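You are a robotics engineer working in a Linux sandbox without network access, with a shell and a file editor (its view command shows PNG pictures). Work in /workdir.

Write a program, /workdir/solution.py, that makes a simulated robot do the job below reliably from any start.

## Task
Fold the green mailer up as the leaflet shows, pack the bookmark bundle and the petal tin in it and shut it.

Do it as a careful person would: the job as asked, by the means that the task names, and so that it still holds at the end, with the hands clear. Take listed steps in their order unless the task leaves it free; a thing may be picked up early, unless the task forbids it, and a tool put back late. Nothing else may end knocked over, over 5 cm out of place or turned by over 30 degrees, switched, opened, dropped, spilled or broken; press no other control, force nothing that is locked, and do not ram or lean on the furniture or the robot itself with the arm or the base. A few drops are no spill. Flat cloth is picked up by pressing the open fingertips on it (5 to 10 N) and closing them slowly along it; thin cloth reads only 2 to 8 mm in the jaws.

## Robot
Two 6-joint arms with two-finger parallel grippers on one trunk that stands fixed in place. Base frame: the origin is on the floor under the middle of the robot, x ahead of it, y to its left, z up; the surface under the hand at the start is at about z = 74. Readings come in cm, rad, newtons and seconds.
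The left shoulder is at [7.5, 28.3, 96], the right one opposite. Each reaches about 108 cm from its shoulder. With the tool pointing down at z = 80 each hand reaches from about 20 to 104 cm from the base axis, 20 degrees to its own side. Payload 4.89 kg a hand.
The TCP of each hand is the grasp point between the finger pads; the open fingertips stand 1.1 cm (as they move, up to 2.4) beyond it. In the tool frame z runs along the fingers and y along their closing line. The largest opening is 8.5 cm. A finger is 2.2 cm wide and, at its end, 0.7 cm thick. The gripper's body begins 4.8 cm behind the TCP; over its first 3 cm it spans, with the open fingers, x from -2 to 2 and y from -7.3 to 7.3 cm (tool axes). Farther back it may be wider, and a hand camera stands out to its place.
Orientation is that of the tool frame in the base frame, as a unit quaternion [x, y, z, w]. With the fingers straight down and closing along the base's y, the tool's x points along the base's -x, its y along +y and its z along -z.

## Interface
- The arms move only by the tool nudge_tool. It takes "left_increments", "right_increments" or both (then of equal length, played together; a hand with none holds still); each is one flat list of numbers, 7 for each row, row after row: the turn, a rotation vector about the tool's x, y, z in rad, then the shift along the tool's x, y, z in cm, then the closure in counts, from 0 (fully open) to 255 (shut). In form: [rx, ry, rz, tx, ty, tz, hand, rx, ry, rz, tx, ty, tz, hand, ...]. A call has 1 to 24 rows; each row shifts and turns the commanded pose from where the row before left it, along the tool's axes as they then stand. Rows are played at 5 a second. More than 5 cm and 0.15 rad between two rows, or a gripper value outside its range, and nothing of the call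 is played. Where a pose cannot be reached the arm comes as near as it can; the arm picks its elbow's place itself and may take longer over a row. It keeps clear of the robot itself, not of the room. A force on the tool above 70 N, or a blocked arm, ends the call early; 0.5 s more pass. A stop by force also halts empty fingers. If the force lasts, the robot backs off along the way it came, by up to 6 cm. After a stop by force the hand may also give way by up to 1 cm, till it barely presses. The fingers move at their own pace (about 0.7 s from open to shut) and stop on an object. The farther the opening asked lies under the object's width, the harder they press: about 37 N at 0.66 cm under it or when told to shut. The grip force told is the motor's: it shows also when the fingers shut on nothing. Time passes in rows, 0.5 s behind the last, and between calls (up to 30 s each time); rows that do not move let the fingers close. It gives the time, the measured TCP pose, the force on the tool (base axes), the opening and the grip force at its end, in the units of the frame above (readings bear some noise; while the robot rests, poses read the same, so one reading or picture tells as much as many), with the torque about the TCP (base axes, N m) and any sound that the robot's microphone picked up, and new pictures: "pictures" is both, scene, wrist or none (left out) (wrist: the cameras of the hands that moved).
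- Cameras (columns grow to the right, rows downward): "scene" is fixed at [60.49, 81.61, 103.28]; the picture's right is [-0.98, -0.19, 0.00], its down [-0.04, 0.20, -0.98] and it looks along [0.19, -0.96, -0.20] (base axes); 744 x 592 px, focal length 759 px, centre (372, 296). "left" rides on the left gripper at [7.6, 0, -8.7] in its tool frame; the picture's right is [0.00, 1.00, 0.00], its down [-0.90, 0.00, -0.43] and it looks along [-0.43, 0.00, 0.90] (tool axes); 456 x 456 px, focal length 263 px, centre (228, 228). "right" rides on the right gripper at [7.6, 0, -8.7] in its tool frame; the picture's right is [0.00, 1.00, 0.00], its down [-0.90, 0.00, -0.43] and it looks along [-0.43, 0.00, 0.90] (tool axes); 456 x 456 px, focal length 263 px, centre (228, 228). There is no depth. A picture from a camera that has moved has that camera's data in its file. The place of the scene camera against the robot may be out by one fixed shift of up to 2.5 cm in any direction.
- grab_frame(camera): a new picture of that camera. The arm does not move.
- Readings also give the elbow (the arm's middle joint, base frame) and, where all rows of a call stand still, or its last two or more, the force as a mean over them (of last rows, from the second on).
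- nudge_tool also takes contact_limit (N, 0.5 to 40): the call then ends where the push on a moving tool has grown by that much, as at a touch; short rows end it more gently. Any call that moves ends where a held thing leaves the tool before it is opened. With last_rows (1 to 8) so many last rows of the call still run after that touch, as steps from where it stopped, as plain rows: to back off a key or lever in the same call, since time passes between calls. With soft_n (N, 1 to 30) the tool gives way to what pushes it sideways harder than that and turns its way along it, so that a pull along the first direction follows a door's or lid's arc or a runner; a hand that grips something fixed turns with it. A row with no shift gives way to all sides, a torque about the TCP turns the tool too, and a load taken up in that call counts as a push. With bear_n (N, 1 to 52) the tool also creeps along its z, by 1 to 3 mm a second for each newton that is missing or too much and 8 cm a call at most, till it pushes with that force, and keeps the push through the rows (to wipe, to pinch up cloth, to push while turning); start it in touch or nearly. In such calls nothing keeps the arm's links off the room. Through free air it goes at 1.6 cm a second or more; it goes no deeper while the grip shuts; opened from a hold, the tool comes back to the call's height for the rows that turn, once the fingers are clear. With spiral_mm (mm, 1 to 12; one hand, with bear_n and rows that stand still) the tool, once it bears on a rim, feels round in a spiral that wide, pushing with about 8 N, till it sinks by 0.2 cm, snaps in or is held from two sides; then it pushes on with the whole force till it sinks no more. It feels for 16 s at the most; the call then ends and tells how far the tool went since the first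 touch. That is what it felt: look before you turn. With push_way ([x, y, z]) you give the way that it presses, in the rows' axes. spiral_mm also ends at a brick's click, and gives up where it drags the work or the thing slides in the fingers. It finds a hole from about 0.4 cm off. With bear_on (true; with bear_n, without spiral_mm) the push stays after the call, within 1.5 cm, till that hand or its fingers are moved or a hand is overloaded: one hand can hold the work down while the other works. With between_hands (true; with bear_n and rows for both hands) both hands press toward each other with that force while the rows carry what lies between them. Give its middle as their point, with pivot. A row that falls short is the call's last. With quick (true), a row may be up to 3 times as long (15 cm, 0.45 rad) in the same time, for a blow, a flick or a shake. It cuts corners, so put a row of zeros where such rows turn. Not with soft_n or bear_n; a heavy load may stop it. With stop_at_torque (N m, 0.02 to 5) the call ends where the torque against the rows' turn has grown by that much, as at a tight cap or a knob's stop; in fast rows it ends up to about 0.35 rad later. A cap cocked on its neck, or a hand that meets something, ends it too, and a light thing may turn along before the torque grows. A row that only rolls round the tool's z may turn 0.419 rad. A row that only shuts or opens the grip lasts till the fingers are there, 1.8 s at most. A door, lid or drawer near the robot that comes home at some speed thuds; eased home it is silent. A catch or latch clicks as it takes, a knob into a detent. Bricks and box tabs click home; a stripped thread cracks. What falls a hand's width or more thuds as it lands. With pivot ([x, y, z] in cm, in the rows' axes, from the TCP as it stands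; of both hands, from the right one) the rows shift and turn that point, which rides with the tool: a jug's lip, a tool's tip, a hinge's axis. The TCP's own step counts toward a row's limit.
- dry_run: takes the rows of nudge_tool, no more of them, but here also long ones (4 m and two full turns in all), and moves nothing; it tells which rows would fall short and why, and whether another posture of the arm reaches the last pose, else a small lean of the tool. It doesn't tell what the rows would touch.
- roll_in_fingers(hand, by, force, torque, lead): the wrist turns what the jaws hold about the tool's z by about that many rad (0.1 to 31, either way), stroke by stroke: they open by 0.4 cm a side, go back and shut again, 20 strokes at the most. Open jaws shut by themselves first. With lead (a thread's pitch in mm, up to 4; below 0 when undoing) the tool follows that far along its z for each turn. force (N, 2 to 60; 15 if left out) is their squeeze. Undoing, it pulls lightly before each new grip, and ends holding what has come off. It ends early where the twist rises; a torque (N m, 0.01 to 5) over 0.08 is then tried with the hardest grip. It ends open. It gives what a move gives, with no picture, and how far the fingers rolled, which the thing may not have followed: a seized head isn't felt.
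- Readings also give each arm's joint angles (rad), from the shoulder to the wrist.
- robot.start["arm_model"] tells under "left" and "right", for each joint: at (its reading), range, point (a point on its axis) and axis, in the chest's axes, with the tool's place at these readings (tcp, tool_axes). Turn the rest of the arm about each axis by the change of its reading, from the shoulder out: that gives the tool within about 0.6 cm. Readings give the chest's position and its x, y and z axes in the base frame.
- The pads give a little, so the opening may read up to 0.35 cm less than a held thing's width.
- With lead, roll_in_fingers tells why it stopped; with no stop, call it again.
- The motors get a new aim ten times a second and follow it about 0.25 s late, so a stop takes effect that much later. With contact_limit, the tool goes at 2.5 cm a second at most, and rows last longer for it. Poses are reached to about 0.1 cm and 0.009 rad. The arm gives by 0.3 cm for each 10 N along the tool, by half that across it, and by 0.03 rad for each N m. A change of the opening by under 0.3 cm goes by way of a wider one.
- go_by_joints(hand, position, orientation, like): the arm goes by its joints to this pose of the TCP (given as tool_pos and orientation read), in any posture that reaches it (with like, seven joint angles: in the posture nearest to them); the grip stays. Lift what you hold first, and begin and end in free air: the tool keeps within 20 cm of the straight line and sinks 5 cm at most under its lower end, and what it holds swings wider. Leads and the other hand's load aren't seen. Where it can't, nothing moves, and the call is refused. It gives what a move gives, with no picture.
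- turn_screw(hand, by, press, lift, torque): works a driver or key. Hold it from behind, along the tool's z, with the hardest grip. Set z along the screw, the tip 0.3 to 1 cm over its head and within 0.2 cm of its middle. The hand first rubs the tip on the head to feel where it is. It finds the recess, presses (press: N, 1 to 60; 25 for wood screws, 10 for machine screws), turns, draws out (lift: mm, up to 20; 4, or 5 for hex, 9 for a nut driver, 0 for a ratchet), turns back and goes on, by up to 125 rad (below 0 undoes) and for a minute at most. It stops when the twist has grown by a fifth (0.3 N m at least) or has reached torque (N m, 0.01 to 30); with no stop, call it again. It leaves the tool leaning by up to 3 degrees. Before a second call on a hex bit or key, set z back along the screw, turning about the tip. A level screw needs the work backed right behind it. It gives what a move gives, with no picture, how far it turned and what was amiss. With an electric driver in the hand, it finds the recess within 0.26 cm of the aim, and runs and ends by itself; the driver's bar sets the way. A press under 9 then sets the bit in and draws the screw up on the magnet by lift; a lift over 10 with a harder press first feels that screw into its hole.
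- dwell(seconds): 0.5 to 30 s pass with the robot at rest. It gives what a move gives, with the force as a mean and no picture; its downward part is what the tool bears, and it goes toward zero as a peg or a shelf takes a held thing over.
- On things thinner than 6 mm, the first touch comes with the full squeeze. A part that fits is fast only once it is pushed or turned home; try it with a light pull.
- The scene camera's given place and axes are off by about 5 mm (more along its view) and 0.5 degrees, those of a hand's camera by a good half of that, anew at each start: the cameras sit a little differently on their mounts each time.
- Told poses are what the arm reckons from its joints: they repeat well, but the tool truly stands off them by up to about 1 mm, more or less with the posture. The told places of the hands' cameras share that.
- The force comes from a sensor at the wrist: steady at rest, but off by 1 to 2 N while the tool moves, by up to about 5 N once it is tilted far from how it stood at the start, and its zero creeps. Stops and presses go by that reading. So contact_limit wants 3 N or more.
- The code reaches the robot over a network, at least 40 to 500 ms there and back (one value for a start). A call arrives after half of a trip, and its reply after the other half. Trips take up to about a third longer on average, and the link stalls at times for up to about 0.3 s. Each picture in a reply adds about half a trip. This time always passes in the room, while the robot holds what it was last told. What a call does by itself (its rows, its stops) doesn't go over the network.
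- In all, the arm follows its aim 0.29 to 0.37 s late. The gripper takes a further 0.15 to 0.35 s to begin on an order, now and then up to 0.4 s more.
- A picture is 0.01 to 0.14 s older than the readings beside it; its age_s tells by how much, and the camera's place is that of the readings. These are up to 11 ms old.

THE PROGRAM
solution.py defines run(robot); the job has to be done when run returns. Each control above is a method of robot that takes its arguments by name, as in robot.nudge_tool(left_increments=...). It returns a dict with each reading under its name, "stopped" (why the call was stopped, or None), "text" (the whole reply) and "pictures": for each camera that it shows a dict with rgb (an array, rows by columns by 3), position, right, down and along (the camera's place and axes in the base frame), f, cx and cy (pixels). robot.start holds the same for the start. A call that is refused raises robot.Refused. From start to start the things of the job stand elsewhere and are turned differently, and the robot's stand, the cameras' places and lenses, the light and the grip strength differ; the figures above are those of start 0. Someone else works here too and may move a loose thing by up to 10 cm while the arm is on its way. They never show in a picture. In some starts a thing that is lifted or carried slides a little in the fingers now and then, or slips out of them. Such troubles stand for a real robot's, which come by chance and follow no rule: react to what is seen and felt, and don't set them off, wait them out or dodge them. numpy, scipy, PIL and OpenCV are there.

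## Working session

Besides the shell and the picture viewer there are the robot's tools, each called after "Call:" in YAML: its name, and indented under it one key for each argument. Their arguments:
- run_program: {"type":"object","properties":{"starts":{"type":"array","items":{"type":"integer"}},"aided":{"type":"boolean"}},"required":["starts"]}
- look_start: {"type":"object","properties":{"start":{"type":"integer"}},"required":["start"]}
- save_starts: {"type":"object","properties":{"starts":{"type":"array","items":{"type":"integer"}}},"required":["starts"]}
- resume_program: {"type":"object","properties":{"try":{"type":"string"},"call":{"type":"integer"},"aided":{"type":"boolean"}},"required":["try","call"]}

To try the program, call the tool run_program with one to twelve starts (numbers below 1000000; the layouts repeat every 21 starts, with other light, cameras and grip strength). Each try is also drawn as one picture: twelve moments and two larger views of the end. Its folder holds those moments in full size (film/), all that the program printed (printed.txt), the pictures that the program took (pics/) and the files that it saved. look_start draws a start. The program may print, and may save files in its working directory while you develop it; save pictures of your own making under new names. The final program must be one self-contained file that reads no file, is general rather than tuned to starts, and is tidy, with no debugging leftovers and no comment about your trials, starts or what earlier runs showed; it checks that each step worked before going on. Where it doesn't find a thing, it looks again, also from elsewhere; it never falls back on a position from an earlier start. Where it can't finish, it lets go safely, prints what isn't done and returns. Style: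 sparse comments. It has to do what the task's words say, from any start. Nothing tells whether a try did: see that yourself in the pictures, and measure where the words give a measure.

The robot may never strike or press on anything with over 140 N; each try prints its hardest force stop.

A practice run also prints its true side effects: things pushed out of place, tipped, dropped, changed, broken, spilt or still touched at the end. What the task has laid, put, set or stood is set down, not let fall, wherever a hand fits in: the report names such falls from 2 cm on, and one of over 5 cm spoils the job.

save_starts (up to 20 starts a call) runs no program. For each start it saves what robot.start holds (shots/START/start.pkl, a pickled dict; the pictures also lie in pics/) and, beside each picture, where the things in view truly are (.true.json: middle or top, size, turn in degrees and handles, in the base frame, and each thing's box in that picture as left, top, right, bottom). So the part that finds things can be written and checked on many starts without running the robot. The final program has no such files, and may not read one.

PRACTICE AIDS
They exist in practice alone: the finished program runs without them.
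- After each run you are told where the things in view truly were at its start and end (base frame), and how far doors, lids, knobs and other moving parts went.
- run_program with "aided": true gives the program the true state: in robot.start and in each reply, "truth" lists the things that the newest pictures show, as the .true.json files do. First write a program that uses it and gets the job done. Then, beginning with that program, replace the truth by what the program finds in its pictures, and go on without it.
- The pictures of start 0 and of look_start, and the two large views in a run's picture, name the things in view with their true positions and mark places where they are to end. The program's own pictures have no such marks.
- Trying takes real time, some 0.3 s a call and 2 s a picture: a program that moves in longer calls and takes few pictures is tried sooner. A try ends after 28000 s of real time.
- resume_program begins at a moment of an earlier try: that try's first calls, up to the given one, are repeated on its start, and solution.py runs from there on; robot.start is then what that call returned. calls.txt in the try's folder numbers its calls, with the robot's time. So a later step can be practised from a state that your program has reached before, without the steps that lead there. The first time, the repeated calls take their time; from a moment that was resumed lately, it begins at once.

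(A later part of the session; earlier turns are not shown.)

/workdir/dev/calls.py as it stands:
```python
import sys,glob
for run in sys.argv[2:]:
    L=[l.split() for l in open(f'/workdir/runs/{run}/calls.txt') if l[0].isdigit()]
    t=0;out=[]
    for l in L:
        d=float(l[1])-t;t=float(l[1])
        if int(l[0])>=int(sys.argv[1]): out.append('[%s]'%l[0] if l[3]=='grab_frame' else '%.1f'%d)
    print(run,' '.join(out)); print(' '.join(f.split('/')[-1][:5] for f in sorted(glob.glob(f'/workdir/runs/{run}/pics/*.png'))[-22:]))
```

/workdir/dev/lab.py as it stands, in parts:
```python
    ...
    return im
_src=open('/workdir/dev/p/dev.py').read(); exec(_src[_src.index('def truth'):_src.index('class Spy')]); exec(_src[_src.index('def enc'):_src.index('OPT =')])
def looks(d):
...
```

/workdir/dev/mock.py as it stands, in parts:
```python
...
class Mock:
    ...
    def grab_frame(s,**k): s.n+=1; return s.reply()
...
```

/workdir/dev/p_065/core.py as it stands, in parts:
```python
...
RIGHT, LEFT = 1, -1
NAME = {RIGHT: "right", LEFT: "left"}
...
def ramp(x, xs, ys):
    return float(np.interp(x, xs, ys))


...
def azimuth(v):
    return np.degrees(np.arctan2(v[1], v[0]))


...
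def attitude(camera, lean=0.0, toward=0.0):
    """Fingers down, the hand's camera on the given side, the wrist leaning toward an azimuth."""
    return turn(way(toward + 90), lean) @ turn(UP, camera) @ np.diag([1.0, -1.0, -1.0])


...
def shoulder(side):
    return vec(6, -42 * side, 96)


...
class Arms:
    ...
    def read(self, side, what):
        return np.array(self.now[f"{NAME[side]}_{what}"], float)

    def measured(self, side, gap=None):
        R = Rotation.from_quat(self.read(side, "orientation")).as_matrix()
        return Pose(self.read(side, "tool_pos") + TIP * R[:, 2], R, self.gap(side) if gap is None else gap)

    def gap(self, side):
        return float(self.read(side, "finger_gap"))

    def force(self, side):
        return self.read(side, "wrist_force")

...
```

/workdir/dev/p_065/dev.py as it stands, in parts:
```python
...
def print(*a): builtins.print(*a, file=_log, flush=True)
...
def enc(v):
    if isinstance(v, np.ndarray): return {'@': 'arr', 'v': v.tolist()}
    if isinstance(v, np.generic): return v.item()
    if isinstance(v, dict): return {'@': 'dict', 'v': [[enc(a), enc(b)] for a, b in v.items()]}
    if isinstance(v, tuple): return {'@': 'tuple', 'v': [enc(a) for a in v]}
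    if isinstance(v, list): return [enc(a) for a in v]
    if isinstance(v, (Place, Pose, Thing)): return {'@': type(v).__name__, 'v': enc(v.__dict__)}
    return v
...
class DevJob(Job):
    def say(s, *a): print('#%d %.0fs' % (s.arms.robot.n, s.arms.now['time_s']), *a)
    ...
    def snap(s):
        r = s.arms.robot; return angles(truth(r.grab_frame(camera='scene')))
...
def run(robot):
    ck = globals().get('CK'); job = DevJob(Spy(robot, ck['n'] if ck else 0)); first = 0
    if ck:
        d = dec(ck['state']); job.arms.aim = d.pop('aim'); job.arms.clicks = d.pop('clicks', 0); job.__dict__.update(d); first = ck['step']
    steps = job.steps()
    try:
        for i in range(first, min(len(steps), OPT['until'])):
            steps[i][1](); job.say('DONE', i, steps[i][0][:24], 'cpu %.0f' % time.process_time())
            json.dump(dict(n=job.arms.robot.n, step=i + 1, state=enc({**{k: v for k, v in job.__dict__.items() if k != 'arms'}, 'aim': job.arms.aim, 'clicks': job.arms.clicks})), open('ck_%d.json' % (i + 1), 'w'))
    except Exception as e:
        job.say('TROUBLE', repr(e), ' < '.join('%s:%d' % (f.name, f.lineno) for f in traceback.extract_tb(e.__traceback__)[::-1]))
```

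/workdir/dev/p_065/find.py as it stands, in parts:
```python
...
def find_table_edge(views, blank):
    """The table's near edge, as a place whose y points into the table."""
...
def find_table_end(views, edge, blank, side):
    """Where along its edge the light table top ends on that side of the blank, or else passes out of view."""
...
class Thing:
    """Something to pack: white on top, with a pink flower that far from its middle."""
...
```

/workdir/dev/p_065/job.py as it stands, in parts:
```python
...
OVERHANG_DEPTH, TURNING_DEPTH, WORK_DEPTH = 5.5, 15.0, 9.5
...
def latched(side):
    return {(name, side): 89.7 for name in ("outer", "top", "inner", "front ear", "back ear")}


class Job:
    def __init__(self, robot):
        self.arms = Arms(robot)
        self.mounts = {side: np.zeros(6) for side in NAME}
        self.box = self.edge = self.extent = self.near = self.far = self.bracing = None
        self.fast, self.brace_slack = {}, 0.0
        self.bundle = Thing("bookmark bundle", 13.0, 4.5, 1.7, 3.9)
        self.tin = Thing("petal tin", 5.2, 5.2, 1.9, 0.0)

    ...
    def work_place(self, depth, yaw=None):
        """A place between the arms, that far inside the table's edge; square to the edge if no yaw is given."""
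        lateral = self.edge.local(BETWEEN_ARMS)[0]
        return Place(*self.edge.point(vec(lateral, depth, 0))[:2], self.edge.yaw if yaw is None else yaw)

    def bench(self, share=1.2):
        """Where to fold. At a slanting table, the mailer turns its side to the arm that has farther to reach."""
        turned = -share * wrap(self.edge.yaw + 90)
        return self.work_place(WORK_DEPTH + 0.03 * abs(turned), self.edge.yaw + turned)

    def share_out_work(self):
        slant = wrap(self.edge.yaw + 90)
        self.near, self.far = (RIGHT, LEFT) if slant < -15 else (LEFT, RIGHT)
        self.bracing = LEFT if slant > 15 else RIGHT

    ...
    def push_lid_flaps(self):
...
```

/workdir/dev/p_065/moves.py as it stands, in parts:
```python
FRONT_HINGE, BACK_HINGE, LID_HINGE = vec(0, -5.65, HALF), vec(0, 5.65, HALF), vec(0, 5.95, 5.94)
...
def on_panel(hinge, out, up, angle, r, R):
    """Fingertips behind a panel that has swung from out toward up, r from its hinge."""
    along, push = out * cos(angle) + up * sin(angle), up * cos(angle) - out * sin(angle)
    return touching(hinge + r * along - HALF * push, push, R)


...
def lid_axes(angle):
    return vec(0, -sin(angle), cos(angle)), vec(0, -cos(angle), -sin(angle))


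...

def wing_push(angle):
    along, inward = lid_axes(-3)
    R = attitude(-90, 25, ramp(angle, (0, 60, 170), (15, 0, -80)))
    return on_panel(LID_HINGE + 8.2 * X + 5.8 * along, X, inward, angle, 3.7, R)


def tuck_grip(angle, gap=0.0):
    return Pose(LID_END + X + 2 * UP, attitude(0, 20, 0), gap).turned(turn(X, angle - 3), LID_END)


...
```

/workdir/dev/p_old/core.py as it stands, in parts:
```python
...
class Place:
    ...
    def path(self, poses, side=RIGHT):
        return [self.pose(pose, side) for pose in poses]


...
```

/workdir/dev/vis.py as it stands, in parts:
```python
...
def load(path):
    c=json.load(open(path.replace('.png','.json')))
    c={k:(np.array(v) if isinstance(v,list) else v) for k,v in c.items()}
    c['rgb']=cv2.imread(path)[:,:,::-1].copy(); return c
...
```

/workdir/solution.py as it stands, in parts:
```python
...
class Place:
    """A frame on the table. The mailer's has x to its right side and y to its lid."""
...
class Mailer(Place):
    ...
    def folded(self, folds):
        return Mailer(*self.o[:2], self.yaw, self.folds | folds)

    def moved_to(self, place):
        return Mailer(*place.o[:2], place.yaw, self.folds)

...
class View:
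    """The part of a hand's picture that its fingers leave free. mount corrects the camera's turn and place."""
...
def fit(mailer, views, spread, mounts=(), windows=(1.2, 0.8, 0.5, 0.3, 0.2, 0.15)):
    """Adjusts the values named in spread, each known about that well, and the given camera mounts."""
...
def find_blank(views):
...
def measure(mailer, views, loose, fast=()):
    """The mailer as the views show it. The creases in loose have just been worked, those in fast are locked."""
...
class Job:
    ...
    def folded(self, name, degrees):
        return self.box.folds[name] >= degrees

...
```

View /workdir/tmp/a.png

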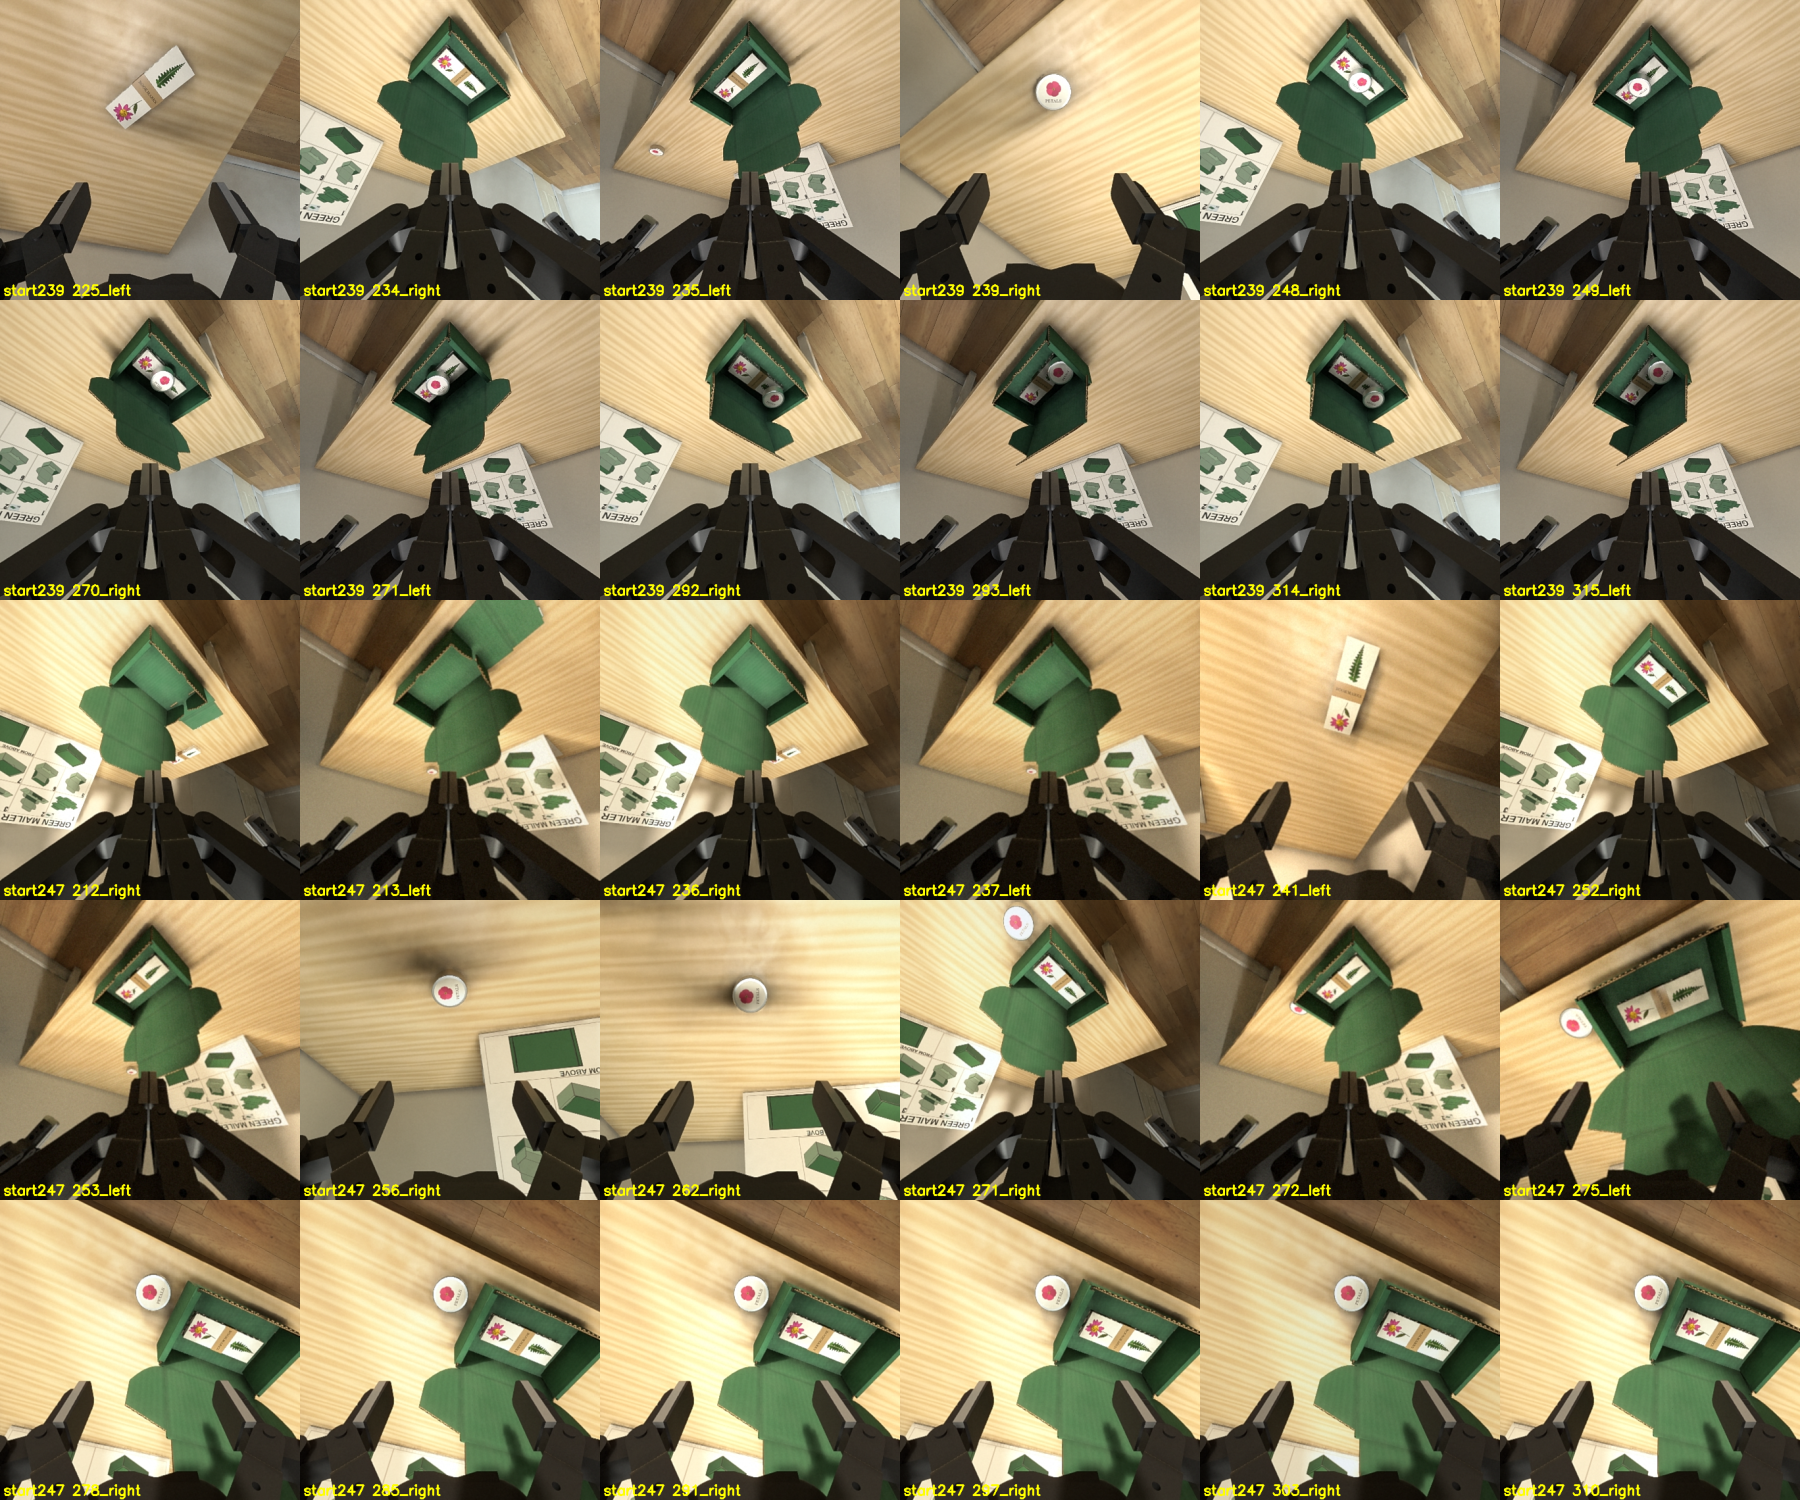

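```bash
cd /workdir; cat dev/sheet.py; cat > tmp/rp.py <<'E'
import sys, json, glob; sys.path.insert(0,'/workdir')
from solution import *
from PIL import Image
np.set_printoptions(precision=2, suppress=True, linewidth=220)
def pic(f):
    d=json.load(open(f[:-4]+'.json')); d['rgb']=np.array(Image.open(f).convert('RGB')); return d
run=sys.argv[1]
mounts={1:np.zeros(6),-1:np.zeros(6)}
def V(*ns):
    out=[]
    for n in ns:
        f=glob.glob(f'{run}/pics/{n:03d}_*.png')[0]
        out.append(View(pic(f),mounts[1 if 'right' in f else -1]))
    return out
def ab(n): return n[0].upper() if isinstance(n, str) else ('R' if n[1] > 0 else 'L') + ''.join(w[0] for w in n[0].split())
def show(t,b): print(t,'%.2f %.2f %.1f'%(*b.o[:2],b.yaw),' '.join('%s=%.1f'%(ab(k),a) for k,a in b.folds.items() if abs(a)>0.5 and a!=89.7))
box=find_blank(V(34,35)); show('blank',box)
box=fit(box,V(39,41,44,48,50,53),dict(x=2,y=2,yaw=5),list(mounts.values())); show('cal',box); print(mounts)
fast={}
def look(ns,exp):
    global box
    box=box.folded(exp); box=measure(box,V(*ns),exp,fast); show(str(ns),box)
look((68,69),{'front':72})
box=box.moved_to(Place(69,6,-90+0))
for ns in ((80,81),):
    pass
import pickle
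pickle.dump(mounts,open('tmp/m239.pkl','wb'))
E
./dev/mk final; python3 tmp/rp.py runs/065_start239; python3 dev/calls.py 0 065_start239; cat runs/065_start239/pics/080_right.json
```

```text
import cv2,numpy as np,sys
def sheet(ims,cols,size,out='/workdir/tmp/a.png'):
    ims=[cv2.resize(m,(size,int(size*m.shape[0]/m.shape[1])),interpolation=cv2.INTER_AREA) for m in ims]
    h=max(m.shape[0] for m in ims); ims=[np.pad(m,((0,h-m.shape[0]),(0,0),(0,0))) for m in ims]
    ims+=[0*ims[0]]*(-len(ims)%cols)
    cv2.imwrite(out,np.vstack([np.hstack(ims[i:i+cols]) for i in range(0,len(ims),cols)]))
if __name__=='__main__':
    ims=[]
    for f in sys.argv[3:]:
        m=cv2.imread(f); cv2.putText(m,f.split('/')[-3][4:]+' '+f.split('/')[-1][:-4],(5,m.shape[0]-8),0,.7,(0,255,255),2); ims.append(m)
    sheet(ims,int(sys.argv[1]),int(sys.argv[2]))
blank 64.99 7.85 -92.4 
cal 65.54 8.51 -92.4 
{1: array([ 0.  , -0.  ,  0.  , -0.03,  0.36,  0.27]), -1: array([-0.  , -0.  , -0.  ,  0.02, -0.24, -0.23])}
(68, 69) 65.64 8.42 -91.7 F=73.9 L=0.7 Rfe=-0.5 Rw=-0.7 Ro=-0.6 Lfe=-0.7
065_start239 2.3 [2] [3] 4.5 2.9 [6] 2.3 2.4 2.3 2.9 1.7 2.5 1.2 2.5 [15] 3.4 [17] [18] 3.9 1.6 1.3 5.6 0.9 1.3 3.0 [26] [27] 3.4 2.5 [30] 3.5 [32] 3.4 [34] 3.4 4.0 [37] 4.3 [39] 3.4 [41] 4.0 4.1 1.4 1.5 2.6 5.6 0.9 3.0 1.5 3.2 [52] [53] 5.8 4.3 3.5 5.7 1.0 2.5 2.6 [61] [62] 7.6 3.3 1.6 1.7 3.2 5.6 1.3 4.2 2.6 2.1 4.2 [74] [75] 7.9 3.2 3.5 5.6 6.4 0.9 2.6 4.9 [84] [85] 6.3 4.2 3.1 1.3 5.0 5.1 3.2 4.5 5.2 2.9 3.0 2.5 [98] [99] 5.5 3.9 3.6 1.1 5.0 5.1 3.2 4.5 5.2 2.9 2.7 2.8 [112] [113] 5.8 4.0 3.4 5.6 2.5 3.2 1.5 1.2 2.7 4.1 2.1 2.2 0.9 2.9 5.6 2.9 3.4 1.7 2.7 2.6 [134] 6.1 1.9 1.2 1.3 3.6 5.5 1.6 1.3 2.3 1.4 4.3 1.6 1.5 1.9 1.8 1.6 1.3 1.7 2.6 2.7 2.9 [156] [157] 9.7 3.0 2.9 2.1 2.0 1.1 1.6 3.5 5.6 1.5 1.4 1.9 2.0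 1.8 1.9 1.8 1.5 1.3 1.8 2.5 2.6 2.7 [180] [181] 9.7 2.9 [184] 2.6 2.3 2.4 5.2 4.5 2.3 1.3 2.6 [193] [194] 8.5 3.3 [197] 1.7 2.3 2.2 5.1 3.7 2.6 1.3 2.6 [206] [207] 6.8 2.9 2.9 4.0 5.5 1.9 3.4 1.8 2.9 2.5 3.0 5.5 2.0 3.5 4.3 2.8 2.1 2.6 [226] [227] 8.2 3.1 2.9 3.7 5.6 1.9 3.2 1.7 3.0 2.5 2.9 5.6 2.0 3.1 4.3 2.8 2.1 2.6 [246] [247] 14.4 2.9 2.7 3.7 5.5 2.0 3.2 1.7 2.9 2.6 2.9 5.6 1.9 3.1 4.4 2.7 2.2 2.6 [266] [267] 9.2
110_l 127_r 128_l 144_r 145_l 169_r 194_r 195_l 220_r 221_l 225_l 234_r 235_l 239_r 248_r 249_l 270_r 271_l 292_r 293_l 314_r 315_l
{"position": [48.0, -15.42, 109.97], "right": [-0.7053, 0.7089, -0.0022], "down": [0.3792, 0.3799, 0.8437], "along": [0.599, 0.5942, -0.5368], "f": 263.1, "cx": 228.0, "cy": 228.0, "age_s": 0.02}
```

```bash
cd /workdir; cat > tmp/rp2.py <<'E'
exec(open('/workdir/tmp/rp.py').read().split("look((68,69)")[0])
def here(n):
    d=json.load(open(glob.glob(f'{run}/pics/{n:03d}_*.json')[0])); side=1 if 'right' in glob.glob(f'{run}/pics/{n:03d}_*.json')[0] else -1
    return d
look((68,69),{'front':72})
def tow(ns,exp,yaw):
    global box
    # the viewpoints aim at the expected place
    d=here(ns[0]); e=here(ns[1])
    hits=[]
    for q in (d,e):
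        A=np.array([q['right'],q['down'],q['along']]); p=np.array(q['position'])
        hits.append(p+A[2]*(77-p[2])/A[2][2])
    print('hits',hits)
    box=box.moved_to(Place(69,6,yaw)); look(ns,exp)
tow((80,81),{'front':70},-70)
look((97,98),{"back": 64, "front": 58})
tow((109,110),{'front':55},-90)
look((127,128),{("back ear", -1): 85, ("front ear", -1): 85, "front": 73, "back": 58})
look((144,145),{("back ear", 1): 85, ("front ear", 1): 85, "front": 73, "back": 58})
look((169,),{"front": 86, "back": 87, ("back ear", -1): 90, ("front ear", -1): 90})
look((194,195),latched(1)|{("front ear", -1): 85, ("back ear", -1): 85})
fast|=latched(1); box=box.folded(fast)
look((220,221),latched(-1))
fast|=latched(-1); box=box.folded(fast)
look((234,235),{})
look((248,249),{})
pickle=__import__('pickle'); pickle.dump((box,mounts,fast),open('/workdir/tmp/s239.pkl','wb'))
for ns in ((270,271),(292,293),(314,315)):
    look(ns,{})
E
python3 tmp/rp2.py runs/065_start239
cat > solution.py <<'E'
def run(robot):
    for t in robot.start.get("truth", []):
        print(t["name"], t.get("centre"), t.get("yaw"), t.get("now"), t.get("tilt"))
    for c in ("scene",):
        for t in robot.grab_frame(camera=c).get("truth", []):
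            print(' s', t["name"], t.get("centre"), t.get("yaw"), t.get("now"), t.get("tilt"))
E
sed -i 's#from solution import \*#exec("".join(open(f"/workdir/dev/p/{p}.py").read() for p in "core model find moves job".split()))#' tmp/rp.py
```

```text
blank 64.99 7.85 -92.4 
cal 65.54 8.51 -92.4 
{1: array([ 0.  , -0.  ,  0.  , -0.03,  0.36,  0.27]), -1: array([-0.  , -0.  , -0.  ,  0.02, -0.24, -0.23])}
(68, 69) 65.64 8.42 -91.7 F=73.9 L=0.7 Rfe=-0.5 Rw=-0.7 Ro=-0.6 Lfe=-0.7
hits [array([84.79, 21.08, 77.  ]), array([ 84.32, -14.16,  77.  ])]
(80, 81) 64.73 0.27 -75.5 F=-4.7 B=-1.7 T=120.1 Rfe=-0.5 Rbe=-7.6 Rw=0.5 Ro=-0.6 Lfe=-0.7 Lw=-12.6 Lo=8.9
(97, 98) 61.92 3.91 -96.8 F=57.9 B=109.5 L=4.1 T=119.7 Rfe=26.8 Rbe=-7.6 Ro=-0.6 Lfe=-0.7 Lw=-12.5 Lo=8.9 Lt=74.7
hits [array([89.76, 23.4 , 77.  ]), array([ 89.16, -11.15,  77.  ])]
(109, 110) 68.77 6.27 -90.6 F=58.3 B=59.0 L=1.8 T=-7.1 Rfe=-2.4 Rbe=-5.3 Ro=-0.7 Lfe=-1.7 Lbe=-2.2 Lw=-8.5 Lt=74.7 Li=115.0
(127, 128) 69.04 6.09 -91.0 F=73.6 B=56.0 L=0.6 T=-7.0 Rfe=-1.0 Rbe=-4.8 Ro=-0.6 Lfe=86.7 Lbe=83.2 Lw=-7.8 Lt=74.7 Li=114.9
(144, 145) 69.21 6.19 -90.8 F=73.4 B=58.3 L=-1.0 T=-6.9 Rfe=86.7 Rbe=84.7 Ro=-0.7 Rt=0.5 Lfe=86.6 Lbe=83.2 Lw=-7.1 Lt=74.7 Li=114.9
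(169,) 69.33 6.19 -91.1 F=86.0 B=87.7 L=-0.5 T=-6.5 Rfe=86.1 Rbe=85.4 Ro=0.7 Lfe=89.5 Lbe=89.7 Lw=0.7 Lo=-1.3 Lt=74.6 Li=114.9
(194, 195) 69.70 6.07 -89.9 F=85.6 B=87.3 L=-0.8 T=-5.7 Rfe=89.4 Rbe=89.5 Rw=1.7 Ro=91.6 Rt=89.9 Lfe=88.0 Lbe=84.9 Lo=-0.8 Lt=74.6 Li=114.8
(220, 221) 69.71 6.12 -90.0 F=85.7 B=87.3 L=-0.7 T=-5.4 Rw=1.3 Lfe=89.2 Lbe=89.6 Lo=92.2 Lt=89.8
(234, 235) 69.09 6.17 -89.4 F=84.7 B=85.1 L=-2.3 T=-5.2 Rw=1.8
(248, 249) 69.09 6.16 -89.5 F=84.9 B=85.1 L=-2.4 T=-4.6 Rw=1.5
(270, 271) 68.74 6.24 -88.6 F=84.8 B=97.9 L=-1.2 T=3.9 Rw=1.2 Lw=0.7
(292, 293) 68.87 6.13 -87.9 F=84.3 B=107.2 L=14.1 T=4.0 Rw=1.3 Lw=1.0
(314, 315) 68.85 6.03 -87.2 F=83.9 B=107.2 L=14.0 T=4.1 Rw=1.3 Lw=0.8
```

```bash
cd /workdir; cat > tmp/rp3.py <<'E'
exec(open('/workdir/tmp/rp.py').read().split("box=find_blank")[0])
j=object.__new__(Job); j.mounts=mounts; j.fast={}; j.brace_slack=0.0
j.bundle = Thing("bookmark bundle", 13.0, 4.5, 1.7, 3.9); j.tin = Thing("petal tin", 5.2, 5.2, 1.9, 0.0)
vs=V(2,3); b=find_blank(vs); j.edge=find_table_edge(vs,b); j.extent=[find_table_end(vs,j.edge,b,s) for s in (LEFT,RIGHT)]; j.share_out_work()
print(j.edge.o,j.edge.yaw,j.extent,j.near,j.far,j.bracing)
box=find_blank(V(34,35)); show('blank',box)
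box=fit(box,V(39,41,44,48,50,53),dict(x=2,y=2,yaw=5),list(mounts.values())); show('cal',box); print(mounts)
fast={}
def look(ns,exp):
    global box
    box=box.folded(exp); box=measure(box,V(*ns),exp,fast); show(str(ns),box)
look((68,69),{'front':72})
overhang = azimuth(shoulder(j.far) - j.bench().o) + 23 * j.far
box=box.moved_to(j.work_place(WORK_DEPTH - 0.5, overhang - 90))
look((80,81),{'front':70})
look((97,98),{"back": 64, "front": 58})
box=box.moved_to(j.bench())
look((109,110),{'front':55})
look((127,128),{("back ear", -1): 85, ("front ear", -1): 85, "front": 73, "back": 58})
look((144,145),{("back ear", 1): 85, ("front ear", 1): 85, "front": 73, "back": 58})
look((169,),{"front": 86, "back": 87, ("back ear", -1): 90, ("front ear", -1): 90})
look((194,195),latched(1)|{("front ear", -1): 85, ("back ear", -1): 85})
fast|=latched(1); box=box.folded(fast)
look((220,221),latched(-1))
fast|=latched(-1); box=box.folded(fast)
look((234,235),{})
look((248,249),{})
j.box=box; j.fast=fast
src=open('/workdir/dev/p/dev.py').read(); exec(src[src.index('def enc'):src.index('def dec')])
json.dump(dict(n=207,step=9,state=enc(j.__dict__)),open(run+'/ck_9.json','w'))
look((270,271),{("wing", 1): 87, ("wing", -1): 88, "tuck": 41, "lid": 0})
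E
python3 tmp/rp3.py runs/065_start239
python3 - <<'E'
import re
s=open('/workdir/dev/p/dev.py').read()
s=s.replace("job.arms.aim = d.pop('aim');","job.arms.aim = d.pop('aim', None) or {h: job.arms.measured(h, 0.0) for h in NAME};")
open('/workdir/dev/p/dev.py','w').write(s)
E
cat > tmp/x.py <<'E'
_do = Job.do
def _chunk(s, side, *path, **o):
    name = sys._getframe(1).f_code.co_name
    if name in ('push_wing','bend_tuck') and len(path) > 4:
        for i in range(0, len(path), 4):
            _do(s, side, *path[i:i+4], **o); s.say(name, i, np.round(s.box.M.T @ s.arms.force(side)), s.snap())
    else:
        _do(s, side, *path, **o); s.say(name, np.round(s.box.M.T @ s.arms.force(side)), 'g %.2f' % s.arms.gap(side), s.snap())
DevJob.do = _chunk
def _once(s):
    s.say('start', s.snap())
    s.push_lid_flaps()
DevJob.fold_lid_flaps = _once
E
cd dev; EXTRA=tmp/x.py ./mk "until=10" 065_start239 9
```

```text
[59.4   0.05 74.  ] -89.95 [np.float64(-50.02865016442084), np.float64(68.97134983557916)] -1 1 1
blank 64.99 7.85 -92.4 
cal 65.54 8.51 -92.4 
{1: array([ 0.  , -0.  ,  0.  , -0.03,  0.36,  0.27]), -1: array([-0.  , -0.  , -0.  ,  0.02, -0.24, -0.23])}
(68, 69) 65.64 8.42 -91.7 F=73.9 L=0.7 Rfe=-0.5 Rw=-0.7 Ro=-0.6 Lfe=-0.7
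(80, 81) 68.20 6.02 -209.4 F=69.4 B=-1.0 L=0.7 T=1.4 Rfe=-2.0 Rw=-0.6 Lfe=-1.6 Lw=0.9 Lt=0.9 Li=0.8
(97, 98) 68.23 6.08 -209.5 F=53.8 B=64.9 L=0.9 T=1.5 Rfe=-3.0 Rw=0.6 Ro=-0.5 Lfe=-0.8 Lbe=-1.2 Lt=0.8 Li=0.6
(109, 110) 68.88 6.24 -90.4 F=57.2 B=60.8 L=-1.6 T=1.2 Rfe=-3.4 Rbe=-1.4 Rw=1.1 Ro=-0.8 Rt=0.6 Ri=0.5 Lfe=-1.3 Lbe=-1.9 Lt=0.8 Li=0.7
(127, 128) 69.05 6.10 -91.0 F=73.5 B=56.9 L=-2.0 T=0.9 Rfe=-1.3 Rbe=-1.6 Rw=1.3 Ro=-0.6 Rt=0.6 Lfe=86.8 Lbe=83.0 Lw=0.8 Lt=0.8 Li=0.6
(144, 145) 69.21 6.21 -90.8 F=73.4 B=58.6 L=-2.9 T=0.7 Rfe=86.3 Rbe=84.5 Rw=1.7 Ro=-0.7 Rt=0.7 Ri=0.5 Lfe=87.0 Lbe=83.1 Lw=0.6 Lo=-0.6 Lt=0.8 Li=0.6
(169,) 69.34 6.20 -91.0 F=85.9 B=87.9 L=-1.4 T=0.8 Rfe=86.0 Rbe=85.2 Rw=1.2 Rt=0.6 Lfe=90.7 Lbe=89.7 Lw=0.6 Lo=-1.2 Lt=1.1 Li=0.9
(194, 195) 69.70 6.08 -89.9 F=85.6 B=87.3 L=-0.9 T=1.3 Rfe=89.5 Rbe=67.8 Rw=2.3 Ro=91.5 Rt=89.8 Lfe=88.1 Lbe=85.1 Lo=-1.1 Lt=0.9 Li=0.7
(220, 221) 69.71 6.12 -90.0 F=85.7 B=87.2 L=-0.8 T=1.5 Rw=1.7 Lfe=89.2 Lbe=89.6 Lw=0.6 Lo=92.2 Lt=89.8
(234, 235) 69.09 6.17 -89.4 F=84.7 B=85.1 L=-2.5 T=1.1 Rw=2.4
(248, 249) 69.09 6.17 -89.5 F=84.9 B=85.0 L=-2.7 T=0.9 Rw=2.2 Lw=1.1
(270, 271) 68.74 6.23 -88.7 F=84.8 B=85.5 L=1.3 T=39.4 Rw=38.2 Lw=38.1
resume 065_start239 207
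```

Call:
resume_program:
  try: "065_start239"
  call: 207
  aided: true

```text
start 239: the program ran to its end; ended at 606 s after 64 calls; force stops 0; side effects: gift mailer right side is still touched; gift mailer right inner is still touched; picture: runs/066_start239/film.png
truly, at the start (base frame, cm): green mailer middle [73.6, -9.5, 74.1], turned -124.0 degrees; bookmark bundle middle [81.2, 25.7, 74.8], turned -36.0 degrees; green mailer inside top [73.9, -9.7, 74.3], turned -124.0 degrees; petal tin middle [67.9, -37.8, 74.9], turned 56.0 degrees; green mailer right inner wall middle [63.2, -25.1, 74.1], turned to 0.0 degrees (shut 90.0, open 0.0); green mailer right wall top middle [65.0, -22.4, 74.1], turned to 0.0 degrees (shut 90.0, open 0.0); green mailer right outer wall middle [66.8, -19.7, 74.1], turned to -0.0 degrees (shut 90.0, open 0.0); green mailer left front ear middle [72.9, 4.7, 74.1], turned to -0.0 degrees (shut 90.0, open 0.0); green mailer right back ear middle [74.2, -23.7, 74.1], turned to 0.0 degrees (shut 90.0, open 0.0); green mailer right front ear middle [60.2, -14.4, 74.1], turned to -0.0 degrees (shut 90.0, open 0.0); green mailer front wall middle [66.5, -4.8, 74.1], turned to 0.0 degrees (shut 90.0, open 0.0); green mailer right lid wing middle [82.1, -27.5, 74.1], turned to 0.0 degrees (shut 90.0, open 0.0); green mailer left wall top middle [82.1, 3.4, 74.1], turned to 0.0 degrees (shut 90.0, open 0.0); green mailer left inner wall middle [83.9, 6.1, 74.1], turned to 0.0 degrees (shut 90.0, open 0.0); green mailer left outer wall middle [80.3, 0.7, 74.1], turned to -0.0 degrees (shut 90.0, open 0.0); green mailer back wall middle [80.7, -14.2, 74.1], turned to -0.0 degrees (shut 90.0, open 0.0)
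truly, at the end (base frame, cm): green mailer middle [68.9, 6.3, 74.1], turned -89.0 degrees; bookmark bundle middle [68.9, 6.3, 75.1], turned -88.0 degrees; green mailer inside top [69.3, 6.3, 74.3], turned -89.0 degrees; petal tin middle [68.5, 6.3, 76.9], turned 92.0 degrees; green mailer right front ear middle [65.7, -2.8, 77.1], turned to 89.5 degrees (shut 90.0, open 0.0); green mailer right inner wall middle [69.1, -2.4, 77.1], turned to 89.7 degrees (shut 90.0, open 0.0); green mailer right outer wall middle [69.1, -3.1, 77.1], turned to 89.7 degrees (shut 90.0, open 0.0); green mailer right wall top middle [69.1, -2.7, 79.9], turned to 90.8 degrees (shut 90.0, open 0.0); green mailer tuck flap middle [71.9, 6.3, 93.2], turned to -0.7 degrees (shut 90.0, open 0.0); green mailer right back ear middle [72.2, -2.7, 76.9], turned to 89.5 degrees (shut 90.0, open 0.0); green mailer front wall middle [63.0, 6.2, 77.0], turned to 84.9 degrees (shut 90.0, open 0.0); green mailer right lid wing middle [73.4, -4.0, 85.4], turned to 5.6 degrees (shut 90.0, open 0.0); green mailer lid middle [73.4, 6.4, 85.3], turned to 9.7 degrees (shut 90.0, open 0.0); green mailer back wall middle [74.5, 6.4, 77.1], turned to 91.3 degrees (shut 90.0, open 0.0); green mailer left lid wing middle [73.0, 16.7, 85.4], turned to 4.9 degrees (shut 90.0, open 0.0); green mailer left front ear middle [65.3, 15.2, 77.1], turned to 89.5 degrees (shut 90.0, open 0.0)
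truly, parts that move: green mailer right inner wall turns from 90 (shut) to 0 (open) degrees: 0 at the start, 0 to 109.2 on the way, 89.7 at the end; green mailer right wall top turns from 90 (shut) to 0 (open) degrees: 0 at the start, 0 to 97.9 on the way, 90.8 at the end; green mailer right outer wall turns from 90 (shut) to 0 (open) degrees: -0 at the start, -0 to 90.4 on the way, 89.7 at the end; green mailer left front ear turns from 90 (shut) to 0 (open) degrees: -0 at the start, -3.4 to 167.8 on the way, 89.5 at the end; green mailer right back ear turns from 90 (shut) to 0 (open) degrees: 0 at the start, -1.9 to 163.3 on the way, 89.5 at the end; green mailer right front ear turns from 90 (shut) to 0 (open) degrees: -0 at the start, -3.4 to 165.5 on the way, 89.5 at the end; green mailer front wall turns from 90 (shut) to 0 (open) degrees: 0 at the start, -0.1 to 136.3 on the way, 84.9 at the end; green mailer right lid wing turns from 90 (shut) to 0 (open) degrees: 0 at the start, 0 to 13.9 on the way, 5.6 at the end
```

```bash
cd /workdir; dev/logs 066 . 200
```

```text
== 066_start239
#208 535s start M 69.0 6.2 -89 Lt=94 Li=86 B=85
#211 541s grab_wall [-1 0 0] g 2.80 M 69.0 6.2 -89 F=85 B=85 Lt=94 Li=86
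#213 544s grab_wall [-2 -1 8] g 0.95 M 69.1 6.0 -89 F=85 B=85 Lt=94 Li=87
#215 548s push_wing [-2 -1 0] g 0.00 M 69.1 6.0 -89 F=85 B=85 Lt=94 Li=87
#217 550s push_wing 0 [-2 -1 0] M 69.1 6.0 -89 F=85 B=85 Lt=94 Li=87
#219 552s push_wing 4 [-2 1 0] M 69.0 5.9 -90 F=85 B=85 L=5 Rw=7 Lt=94 Li=87
#221 554s push_wing 8 [-1 1 0] M 68.9 5.9 0.2 -90 t1 | F=85 B=89 Rw=14 Lt=94 Li=87
#223 555s push_wing 12 [1 3 1] M 68.8 5.9 0.2 -91 t1 | F=85 L=19 Rw=13 Lt=94 Li=87 B=91
#225 557s push_wing 16 [2 2 1] M 68.8 5.9 -91 F=85 L=26 Rw=3 Lt=94 Li=87 B=92
#227 559s push_wing 20 [1 1 2] M 68.8 5.9 -91 F=85 L=25 Lt=94 Li=87 B=91
#229 561s push_wing 24 [2 0 0] M 68.9 6.0 -90 F=85 L=23 Lt=94 Li=87 B=91
#231 562s push_wing 28 [1 0 0] M 68.9 6.0 -90 F=85 B=91 L=20 Lt=94 Li=87
#233 564s push_wing 0 [-1 1 -0] M 68.9 6.0 -90 F=85 L=25 Lt=94 Li=87 B=91
#235 566s push_wing 4 [-3 1 2] M 68.8 5.9 -91 F=85 L=26 Lt=94 Li=87 B=92
#237 568s push_wing 8 [-2 -1 -1] M 69.0 6.0 -90 F=85 B=91 L=8 Rw=6 Lt=94 Li=87
#239 569s grab_wall [1 -1 0] g 2.80 M 69.0 6.0 -90 F=85 B=91 Rw=6 Lt=94 Li=87
#241 572s grab_wall [4 -1 8] g 0.95 M 69.0 6.0 -89 F=85 Rw=6 Lt=94 Li=87 B=92
#243 575s drop_wall [-1 1 -1] g 2.85 M 69.0 6.0 -89 F=85 Rw=6 Li=87 B=92
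#245 578s push_wing [0 0 0] g 0.00 M 69.1 6.1 -89 F=85 B=91 L=8 Rw=6
#247 580s push_wing 0 [0 0 0] M 69.1 6.1 -90 F=85 B=91 L=8 Rw=6
#249 582s push_wing 4 [0 1 -0] M 69.1 6.1 -90 F=85 B=91 L=8 Rw=6
#251 584s push_wing 8 [0 1 0] M 69.1 6.1 -89 F=85 B=91 Rw=6 Lw=3 Li=87
#253 585s push_wing 12 [-2 3 0] M 69.0 6.2 -89 F=85 L=22 Rw=6 Lw=7 Li=87 B=92
#255 587s push_wing 16 [-3 3 1] M 68.9 6.2 -88 F=85 L=28 Rw=6 Li=87 B=92
#257 589s push_wing 20 [-2 3 1] M 68.9 6.2 -89 F=85 L=26 Rw=6 Li=87 B=91
#259 591s push_wing 24 [-2 1 -0] M 69.0 6.2 -89 F=85 L=23 Rw=6 Li=87 B=92
#261 592s push_wing 28 [-1 1 -0] M 69.0 6.2 -89 F=85 B=91 L=20 Rw=6
#263 594s push_wing 0 [0 2 0] M 69.0 6.2 -89 F=85 L=25 Rw=6 Li=87 B=92
#265 596s push_wing 4 [1 3 0] M 68.8 6.3 -88 F=85 L=26 Rw=6 B=92
#267 598s push_wing 8 [0 1 -1] M 68.9 6.3 -88 F=85 B=91 L=10 Rw=6 Lw=5
#269 603s bend_tuck [0 1 1] g 3.48 M 68.9 6.3 -89 F=85 B=91 L=10 Rw=6 Lw=5 Li=87
#271 606s bend_tuck [0 1 1] g 0.00 M 68.9 6.3 -89 F=85 B=91 L=10 Rw=6 Lw=5 Li=87
#271 606s TROUBLE Setback('the grip missed') check_grip:906 < bend_tuck:1390 < push_lid_flaps:1404 < _once:1573 < run:1556
```

```bash
cd /workdir; python3 - <<'E'
s=open('dev/p/moves.py').read()
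old=s[s.index('def wing_push'):s.index('def tuck_grip')]
new='''def wing_push(angle):
    """The push starts low on the wing, or the lid would give way instead."""
    along, inward = lid_axes(-3)
    R = attitude(-90, 25, ramp(angle, (0, 60, 170), (45, 10, -80)))
    hinge = LID_HINGE + 8.2 * X + ramp(angle, (50, 100), (3.6, 5.8)) * along
    return on_panel(hinge, X, inward, angle, ramp(angle, (50, 100), (3.4, 3.7)), R)


'''
open('dev/p/moves.py','w').write(s.replace(old,new))
E
cd dev; EXTRA=tmp/x.py ./mk "until=10" 065_start239 9
```

```text
resume 065_start239 207
```

Call:
resume_program:
  try: "065_start239"
  call: 207
  aided: true

```text
start 239: the program ran to its end; ended at 627 s after 85 calls; force stops 0; side effects: none; picture: runs/067_start239/film.png
truly, at the start (base frame, cm): green mailer middle [73.6, -9.5, 74.1], turned -124.0 degrees; bookmark bundle middle [81.2, 25.7, 74.8], turned -36.0 degrees; green mailer inside top [73.9, -9.7, 74.3], turned -124.0 degrees; petal tin middle [67.9, -37.8, 74.9], turned 56.0 degrees; green mailer right inner wall middle [63.2, -25.1, 74.1], turned to 0.0 degrees (shut 90.0, open 0.0); green mailer right wall top middle [65.0, -22.4, 74.1], turned to 0.0 degrees (shut 90.0, open 0.0); green mailer right outer wall middle [66.8, -19.7, 74.1], turned to -0.0 degrees (shut 90.0, open 0.0); green mailer left front ear middle [72.9, 4.7, 74.1], turned to -0.0 degrees (shut 90.0, open 0.0); green mailer right back ear middle [74.2, -23.7, 74.1], turned to 0.0 degrees (shut 90.0, open 0.0); green mailer right front ear middle [60.2, -14.4, 74.1], turned to -0.0 degrees (shut 90.0, open 0.0); green mailer front wall middle [66.5, -4.8, 74.1], turned to 0.0 degrees (shut 90.0, open 0.0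); green mailer right lid wing middle [82.1, -27.5, 74.1], turned to 0.0 degrees (shut 90.0, open 0.0); green mailer left wall top middle [82.1, 3.4, 74.1], turned to 0.0 degrees (shut 90.0, open 0.0); green mailer left inner wall middle [83.9, 6.1, 74.1], turned to 0.0 degrees (shut 90.0, open 0.0); green mailer left outer wall middle [80.3, 0.7, 74.1], turned to -0.0 degrees (shut 90.0, open 0.0); green mailer back wall middle [80.7, -14.2, 74.1], turned to -0.0 degrees (shut 90.0, open 0.0)
truly, at the end (base frame, cm): green mailer middle [69.3, 6.2, 74.1], turned -90.0 degrees; bookmark bundle middle [69.4, 6.2, 75.1], turned -90.0 degrees; green mailer inside top [69.7, 6.2, 74.3], turned -90.0 degrees; petal tin middle [69.2, 6.2, 76.9], turned 89.0 degrees; green mailer tuck flap middle [74.1, 6.2, 92.9], turned to 41.0 degrees (shut 90.0, open 0.0); green mailer right lid wing middle [73.4, -1.8, 85.6], turned to 93.5 degrees (shut 90.0, open 0.0); green mailer left lid wing middle [73.3, 14.3, 85.6], turned to 92.5 degrees (shut 90.0, open 0.0); green mailer lid middle [75.5, 6.2, 85.4], turned to 0.8 degrees (shut 90.0, open 0.0); green mailer right wall top middle [69.3, -2.8, 80.0], turned to 89.3 degrees (shut 90.0, open 0.0); green mailer left wall top middle [69.3, 15.2, 79.9], turned to 92.2 degrees (shut 90.0, open 0.0); green mailer right front ear middle [65.9, -2.8, 77.1], turned to 89.4 degrees (shut 90.0, open 0.0); green mailer left front ear middle [65.8, 15.2, 77.1], turned to 89.4 degrees (shut 90.0, open 0.0); green mailer right outer wall middle [69.3, -3.2, 77.1], turned to 89.5 degrees (shut 90.0, open 0.0); green mailer right inner wall middle [69.3, -2.4, 77.1], turned to 90.0 degrees (shut 90.0, open 0.0); green mailer left outer wall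 middle [69.3, 15.6, 77.1], turned to 89.5 degrees (shut 90.0, open 0.0); green mailer left inner wall middle [69.3, 14.8, 77.1], turned to 87.1 degrees (shut 90.0, open 0.0)
truly, parts that move: green mailer right inner wall turns from 90 (shut) to 0 (open) degrees: 0 at the start, 0 to 90 on the way, 90 at the end; green mailer right wall top turns from 90 (shut) to 0 (open) degrees: 0 at the start, 0 to 91.1 on the way, 89.3 at the end; green mailer right outer wall turns from 90 (shut) to 0 (open) degrees: -0 at the start, -0 to 90.4 on the way, 89.5 at the end; green mailer left front ear turns from 90 (shut) to 0 (open) degrees: -0 at the start, -0 to 90 on the way, 89.4 at the end; green mailer right back ear turns from 90 (shut) to 0 (open) degrees: 0 at the start, 0 to 90 on the way, 89.5 at the end; green mailer right front ear turns from 90 (shut) to 0 (open) degrees: -0 at the start, -0 to 90 on the way, 89.4 at the end; green mailer front wall turns from 90 (shut) to 0 (open) degrees: 0 at the start, 0 to 84.9 on the way, 84.8 at the end; green mailer right lid wing turns from 90 (shut) to 0 (open) degrees: 0 at the start, 0 to 171.9 on the way, 93.5 at the end
```

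```bash
cd /workdir; dev/logs 067 . 200
```

```text
== 067_start239
#208 535s start M 69.0 6.2 -89 Lt=94 Li=86 B=85
#211 541s grab_wall [-1 1 0] g 2.80 M 69.0 6.2 -89 F=85 B=85 Lt=94 Li=86
#213 544s grab_wall [-1 -1 8] g 0.95 M 69.1 6.0 -89 F=85 B=85 Lt=94 Li=87
#215 548s push_wing [-2 0 0] g 0.00 M 69.1 6.0 -89 F=85 B=85 Lt=94 Li=87
#217 550s push_wing 0 [-2 -1 1] M 69.1 6.0 -89 F=85 Lt=94 Li=87 B=85
#219 552s push_wing 4 [-2 1 1] M 69.0 5.9 -90 F=85 Rw=9 Lt=94 Li=87 B=86
#221 554s push_wing 8 [0 2 0] M 68.9 5.9 0.2 -91 t1 | F=85 Rw=18 Lt=94 Li=87 B=89
#223 556s push_wing 12 [1 1 -2] M 68.9 5.9 0.4 -91 t2 | F=85 Rw=56 Lt=94 Li=87 B=88
#225 557s push_wing 16 [5 1 -2] M 69.1 6.0 0.5 -90 t3 | F=85 L=6 Rw=96 Lt=94 Li=87
#227 559s push_wing 20 [2 -2 0] M 69.3 6.1 0.3 -88 t1 | F=85 Rw=138 Lt=94 Li=87 B=90
#229 561s push_wing 24 [1 -2 -2] M 69.3 6.1 0.2 -88 t1 | F=85 L=-5 Rw=166 Lt=94 Li=87 B=90
#231 562s push_wing 28 [1 -2 -0] M 69.3 6.1 -88 F=85 B=87 L=-6 Rw=172 Lt=94 Li=87
#233 564s push_wing 0 [0 -2 -0] M 69.3 6.1 -88 F=85 L=-4 Rw=140 Lt=94 Li=87 B=86
#235 566s push_wing 4 [-2 -1 0] M 69.2 6.1 -89 F=85 Rw=96 Lt=94 Li=87 B=86
#237 568s push_wing 8 [-2 -1 -0] M 69.2 6.1 -89 F=85 B=87 Rw=94 Lt=94 Li=87
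#239 570s grab_wall [2 -1 -0] g 2.80 M 69.2 6.0 -89 F=85 Rw=94 Lt=94 Li=87 B=87
#241 573s grab_wall [5 -5 10] g 0.95 M 69.2 6.1 -89 F=85 Rw=94 Lt=94 Li=87 B=89
#243 576s drop_wall [-1 1 -1] g 2.85 M 69.2 6.2 -89 F=85 Rw=94 B=88
#245 579s push_wing [1 0 0] g 0.00 M 69.2 6.2 -89 F=85 B=87 Rw=94
#247 581s push_wing 0 [1 0 1] M 69.2 6.2 -89 F=85 Rw=94 B=86
#249 583s push_wing 4 [0 2 -0] M 69.2 6.2 -89 F=85 Rw=94 Lw=7 B=88
#251 584s push_wing 8 [-2 3 -0] M 69.0 6.3 0.1 -88 t1 | F=85 Rw=94 Lw=23 B=87
#253 586s push_wing 12 [-3 3 -2] M 69.0 6.3 0.3 -88 t1 | F=85 Rw=94 Lw=63 B=87
#255 588s push_wing 16 [-5 2 -1] M 69.2 6.2 0.3 -89 t2 | F=85 L=5 Rw=94 Lw=103 B=87
#257 590s push_wing 20 [-3 0 -1] M 69.3 6.1 0.2 -90 t1 | F=85 Rw=94 Lw=135 B=87
#259 592s push_wing 24 [-2 -1 -0] M 69.4 6.2 -90 F=85 L=-5 Rw=94 Lw=162 B=87
#261 593s push_wing 28 [-2 -1 -0] M 69.4 6.2 -90 F=85 L=-6 Rw=94 Lw=172 B=86
#263 595s push_wing 0 [-1 1 -0] M 69.4 6.2 -90 F=85 L=-3 Rw=94 Lw=142 B=86
#265 596s push_wing 4 [0 1 -0] M 69.4 6.2 -90 F=85 Rw=94 Lw=96 B=86
#267 598s push_wing 8 [0 1 -0] M 69.4 6.2 -90 F=85 B=87 Rw=94
#269 603s bend_tuck [0 1 0] g 3.48 M 69.3 6.2 -90 F=85 B=87 Rw=94
#271 606s bend_tuck [0 1 1] g 0.33 M 69.3 6.2 -90 F=85 B=87 Rw=94
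#273 608s bend_tuck 0 [0 0 1] M 69.3 6.2 -90 F=85 B=87 T=13 Rw=94
#275 609s bend_tuck 4 [-2 -1 2] M 69.4 6.2 -90 F=85 B=87 T=33 Rw=94
#277 611s bend_tuck 8 [-3 0 1] M 69.4 6.2 -90 F=85 B=87 T=54 Rw=94
#279 613s bend_tuck 12 [-2 0 1] M 69.4 6.2 -90 F=85 B=87 T=76 Rw=94
#281 614s bend_tuck 16 [-2 0 0] M 69.4 6.2 -90 F=85 B=87 T=81 Rw=94
#283 616s bend_tuck 0 [-4 1 0] M 69.4 6.2 -90 F=85 B=87 T=62 Rw=94
#285 619s bend_tuck 4 [-2 1 -2] M 69.4 6.2 -90 F=85 B=87 T=41 Rw=94
#287 621s bend_tuck 8 [-2 1 -2] M 69.4 6.2 -90 F=85 B=87 T=41 Rw=94
#289 623s drop_wall [1 -1 -1] g 2.75 M 69.3 6.2 -90 F=85 B=87 T=41 Rw=94
#292 626s push_lid_flaps M 69.3 6.2 -90 T=41 Rw=94 B=86 | err 0.02 0.04 0.2 T-3 Li+3
```

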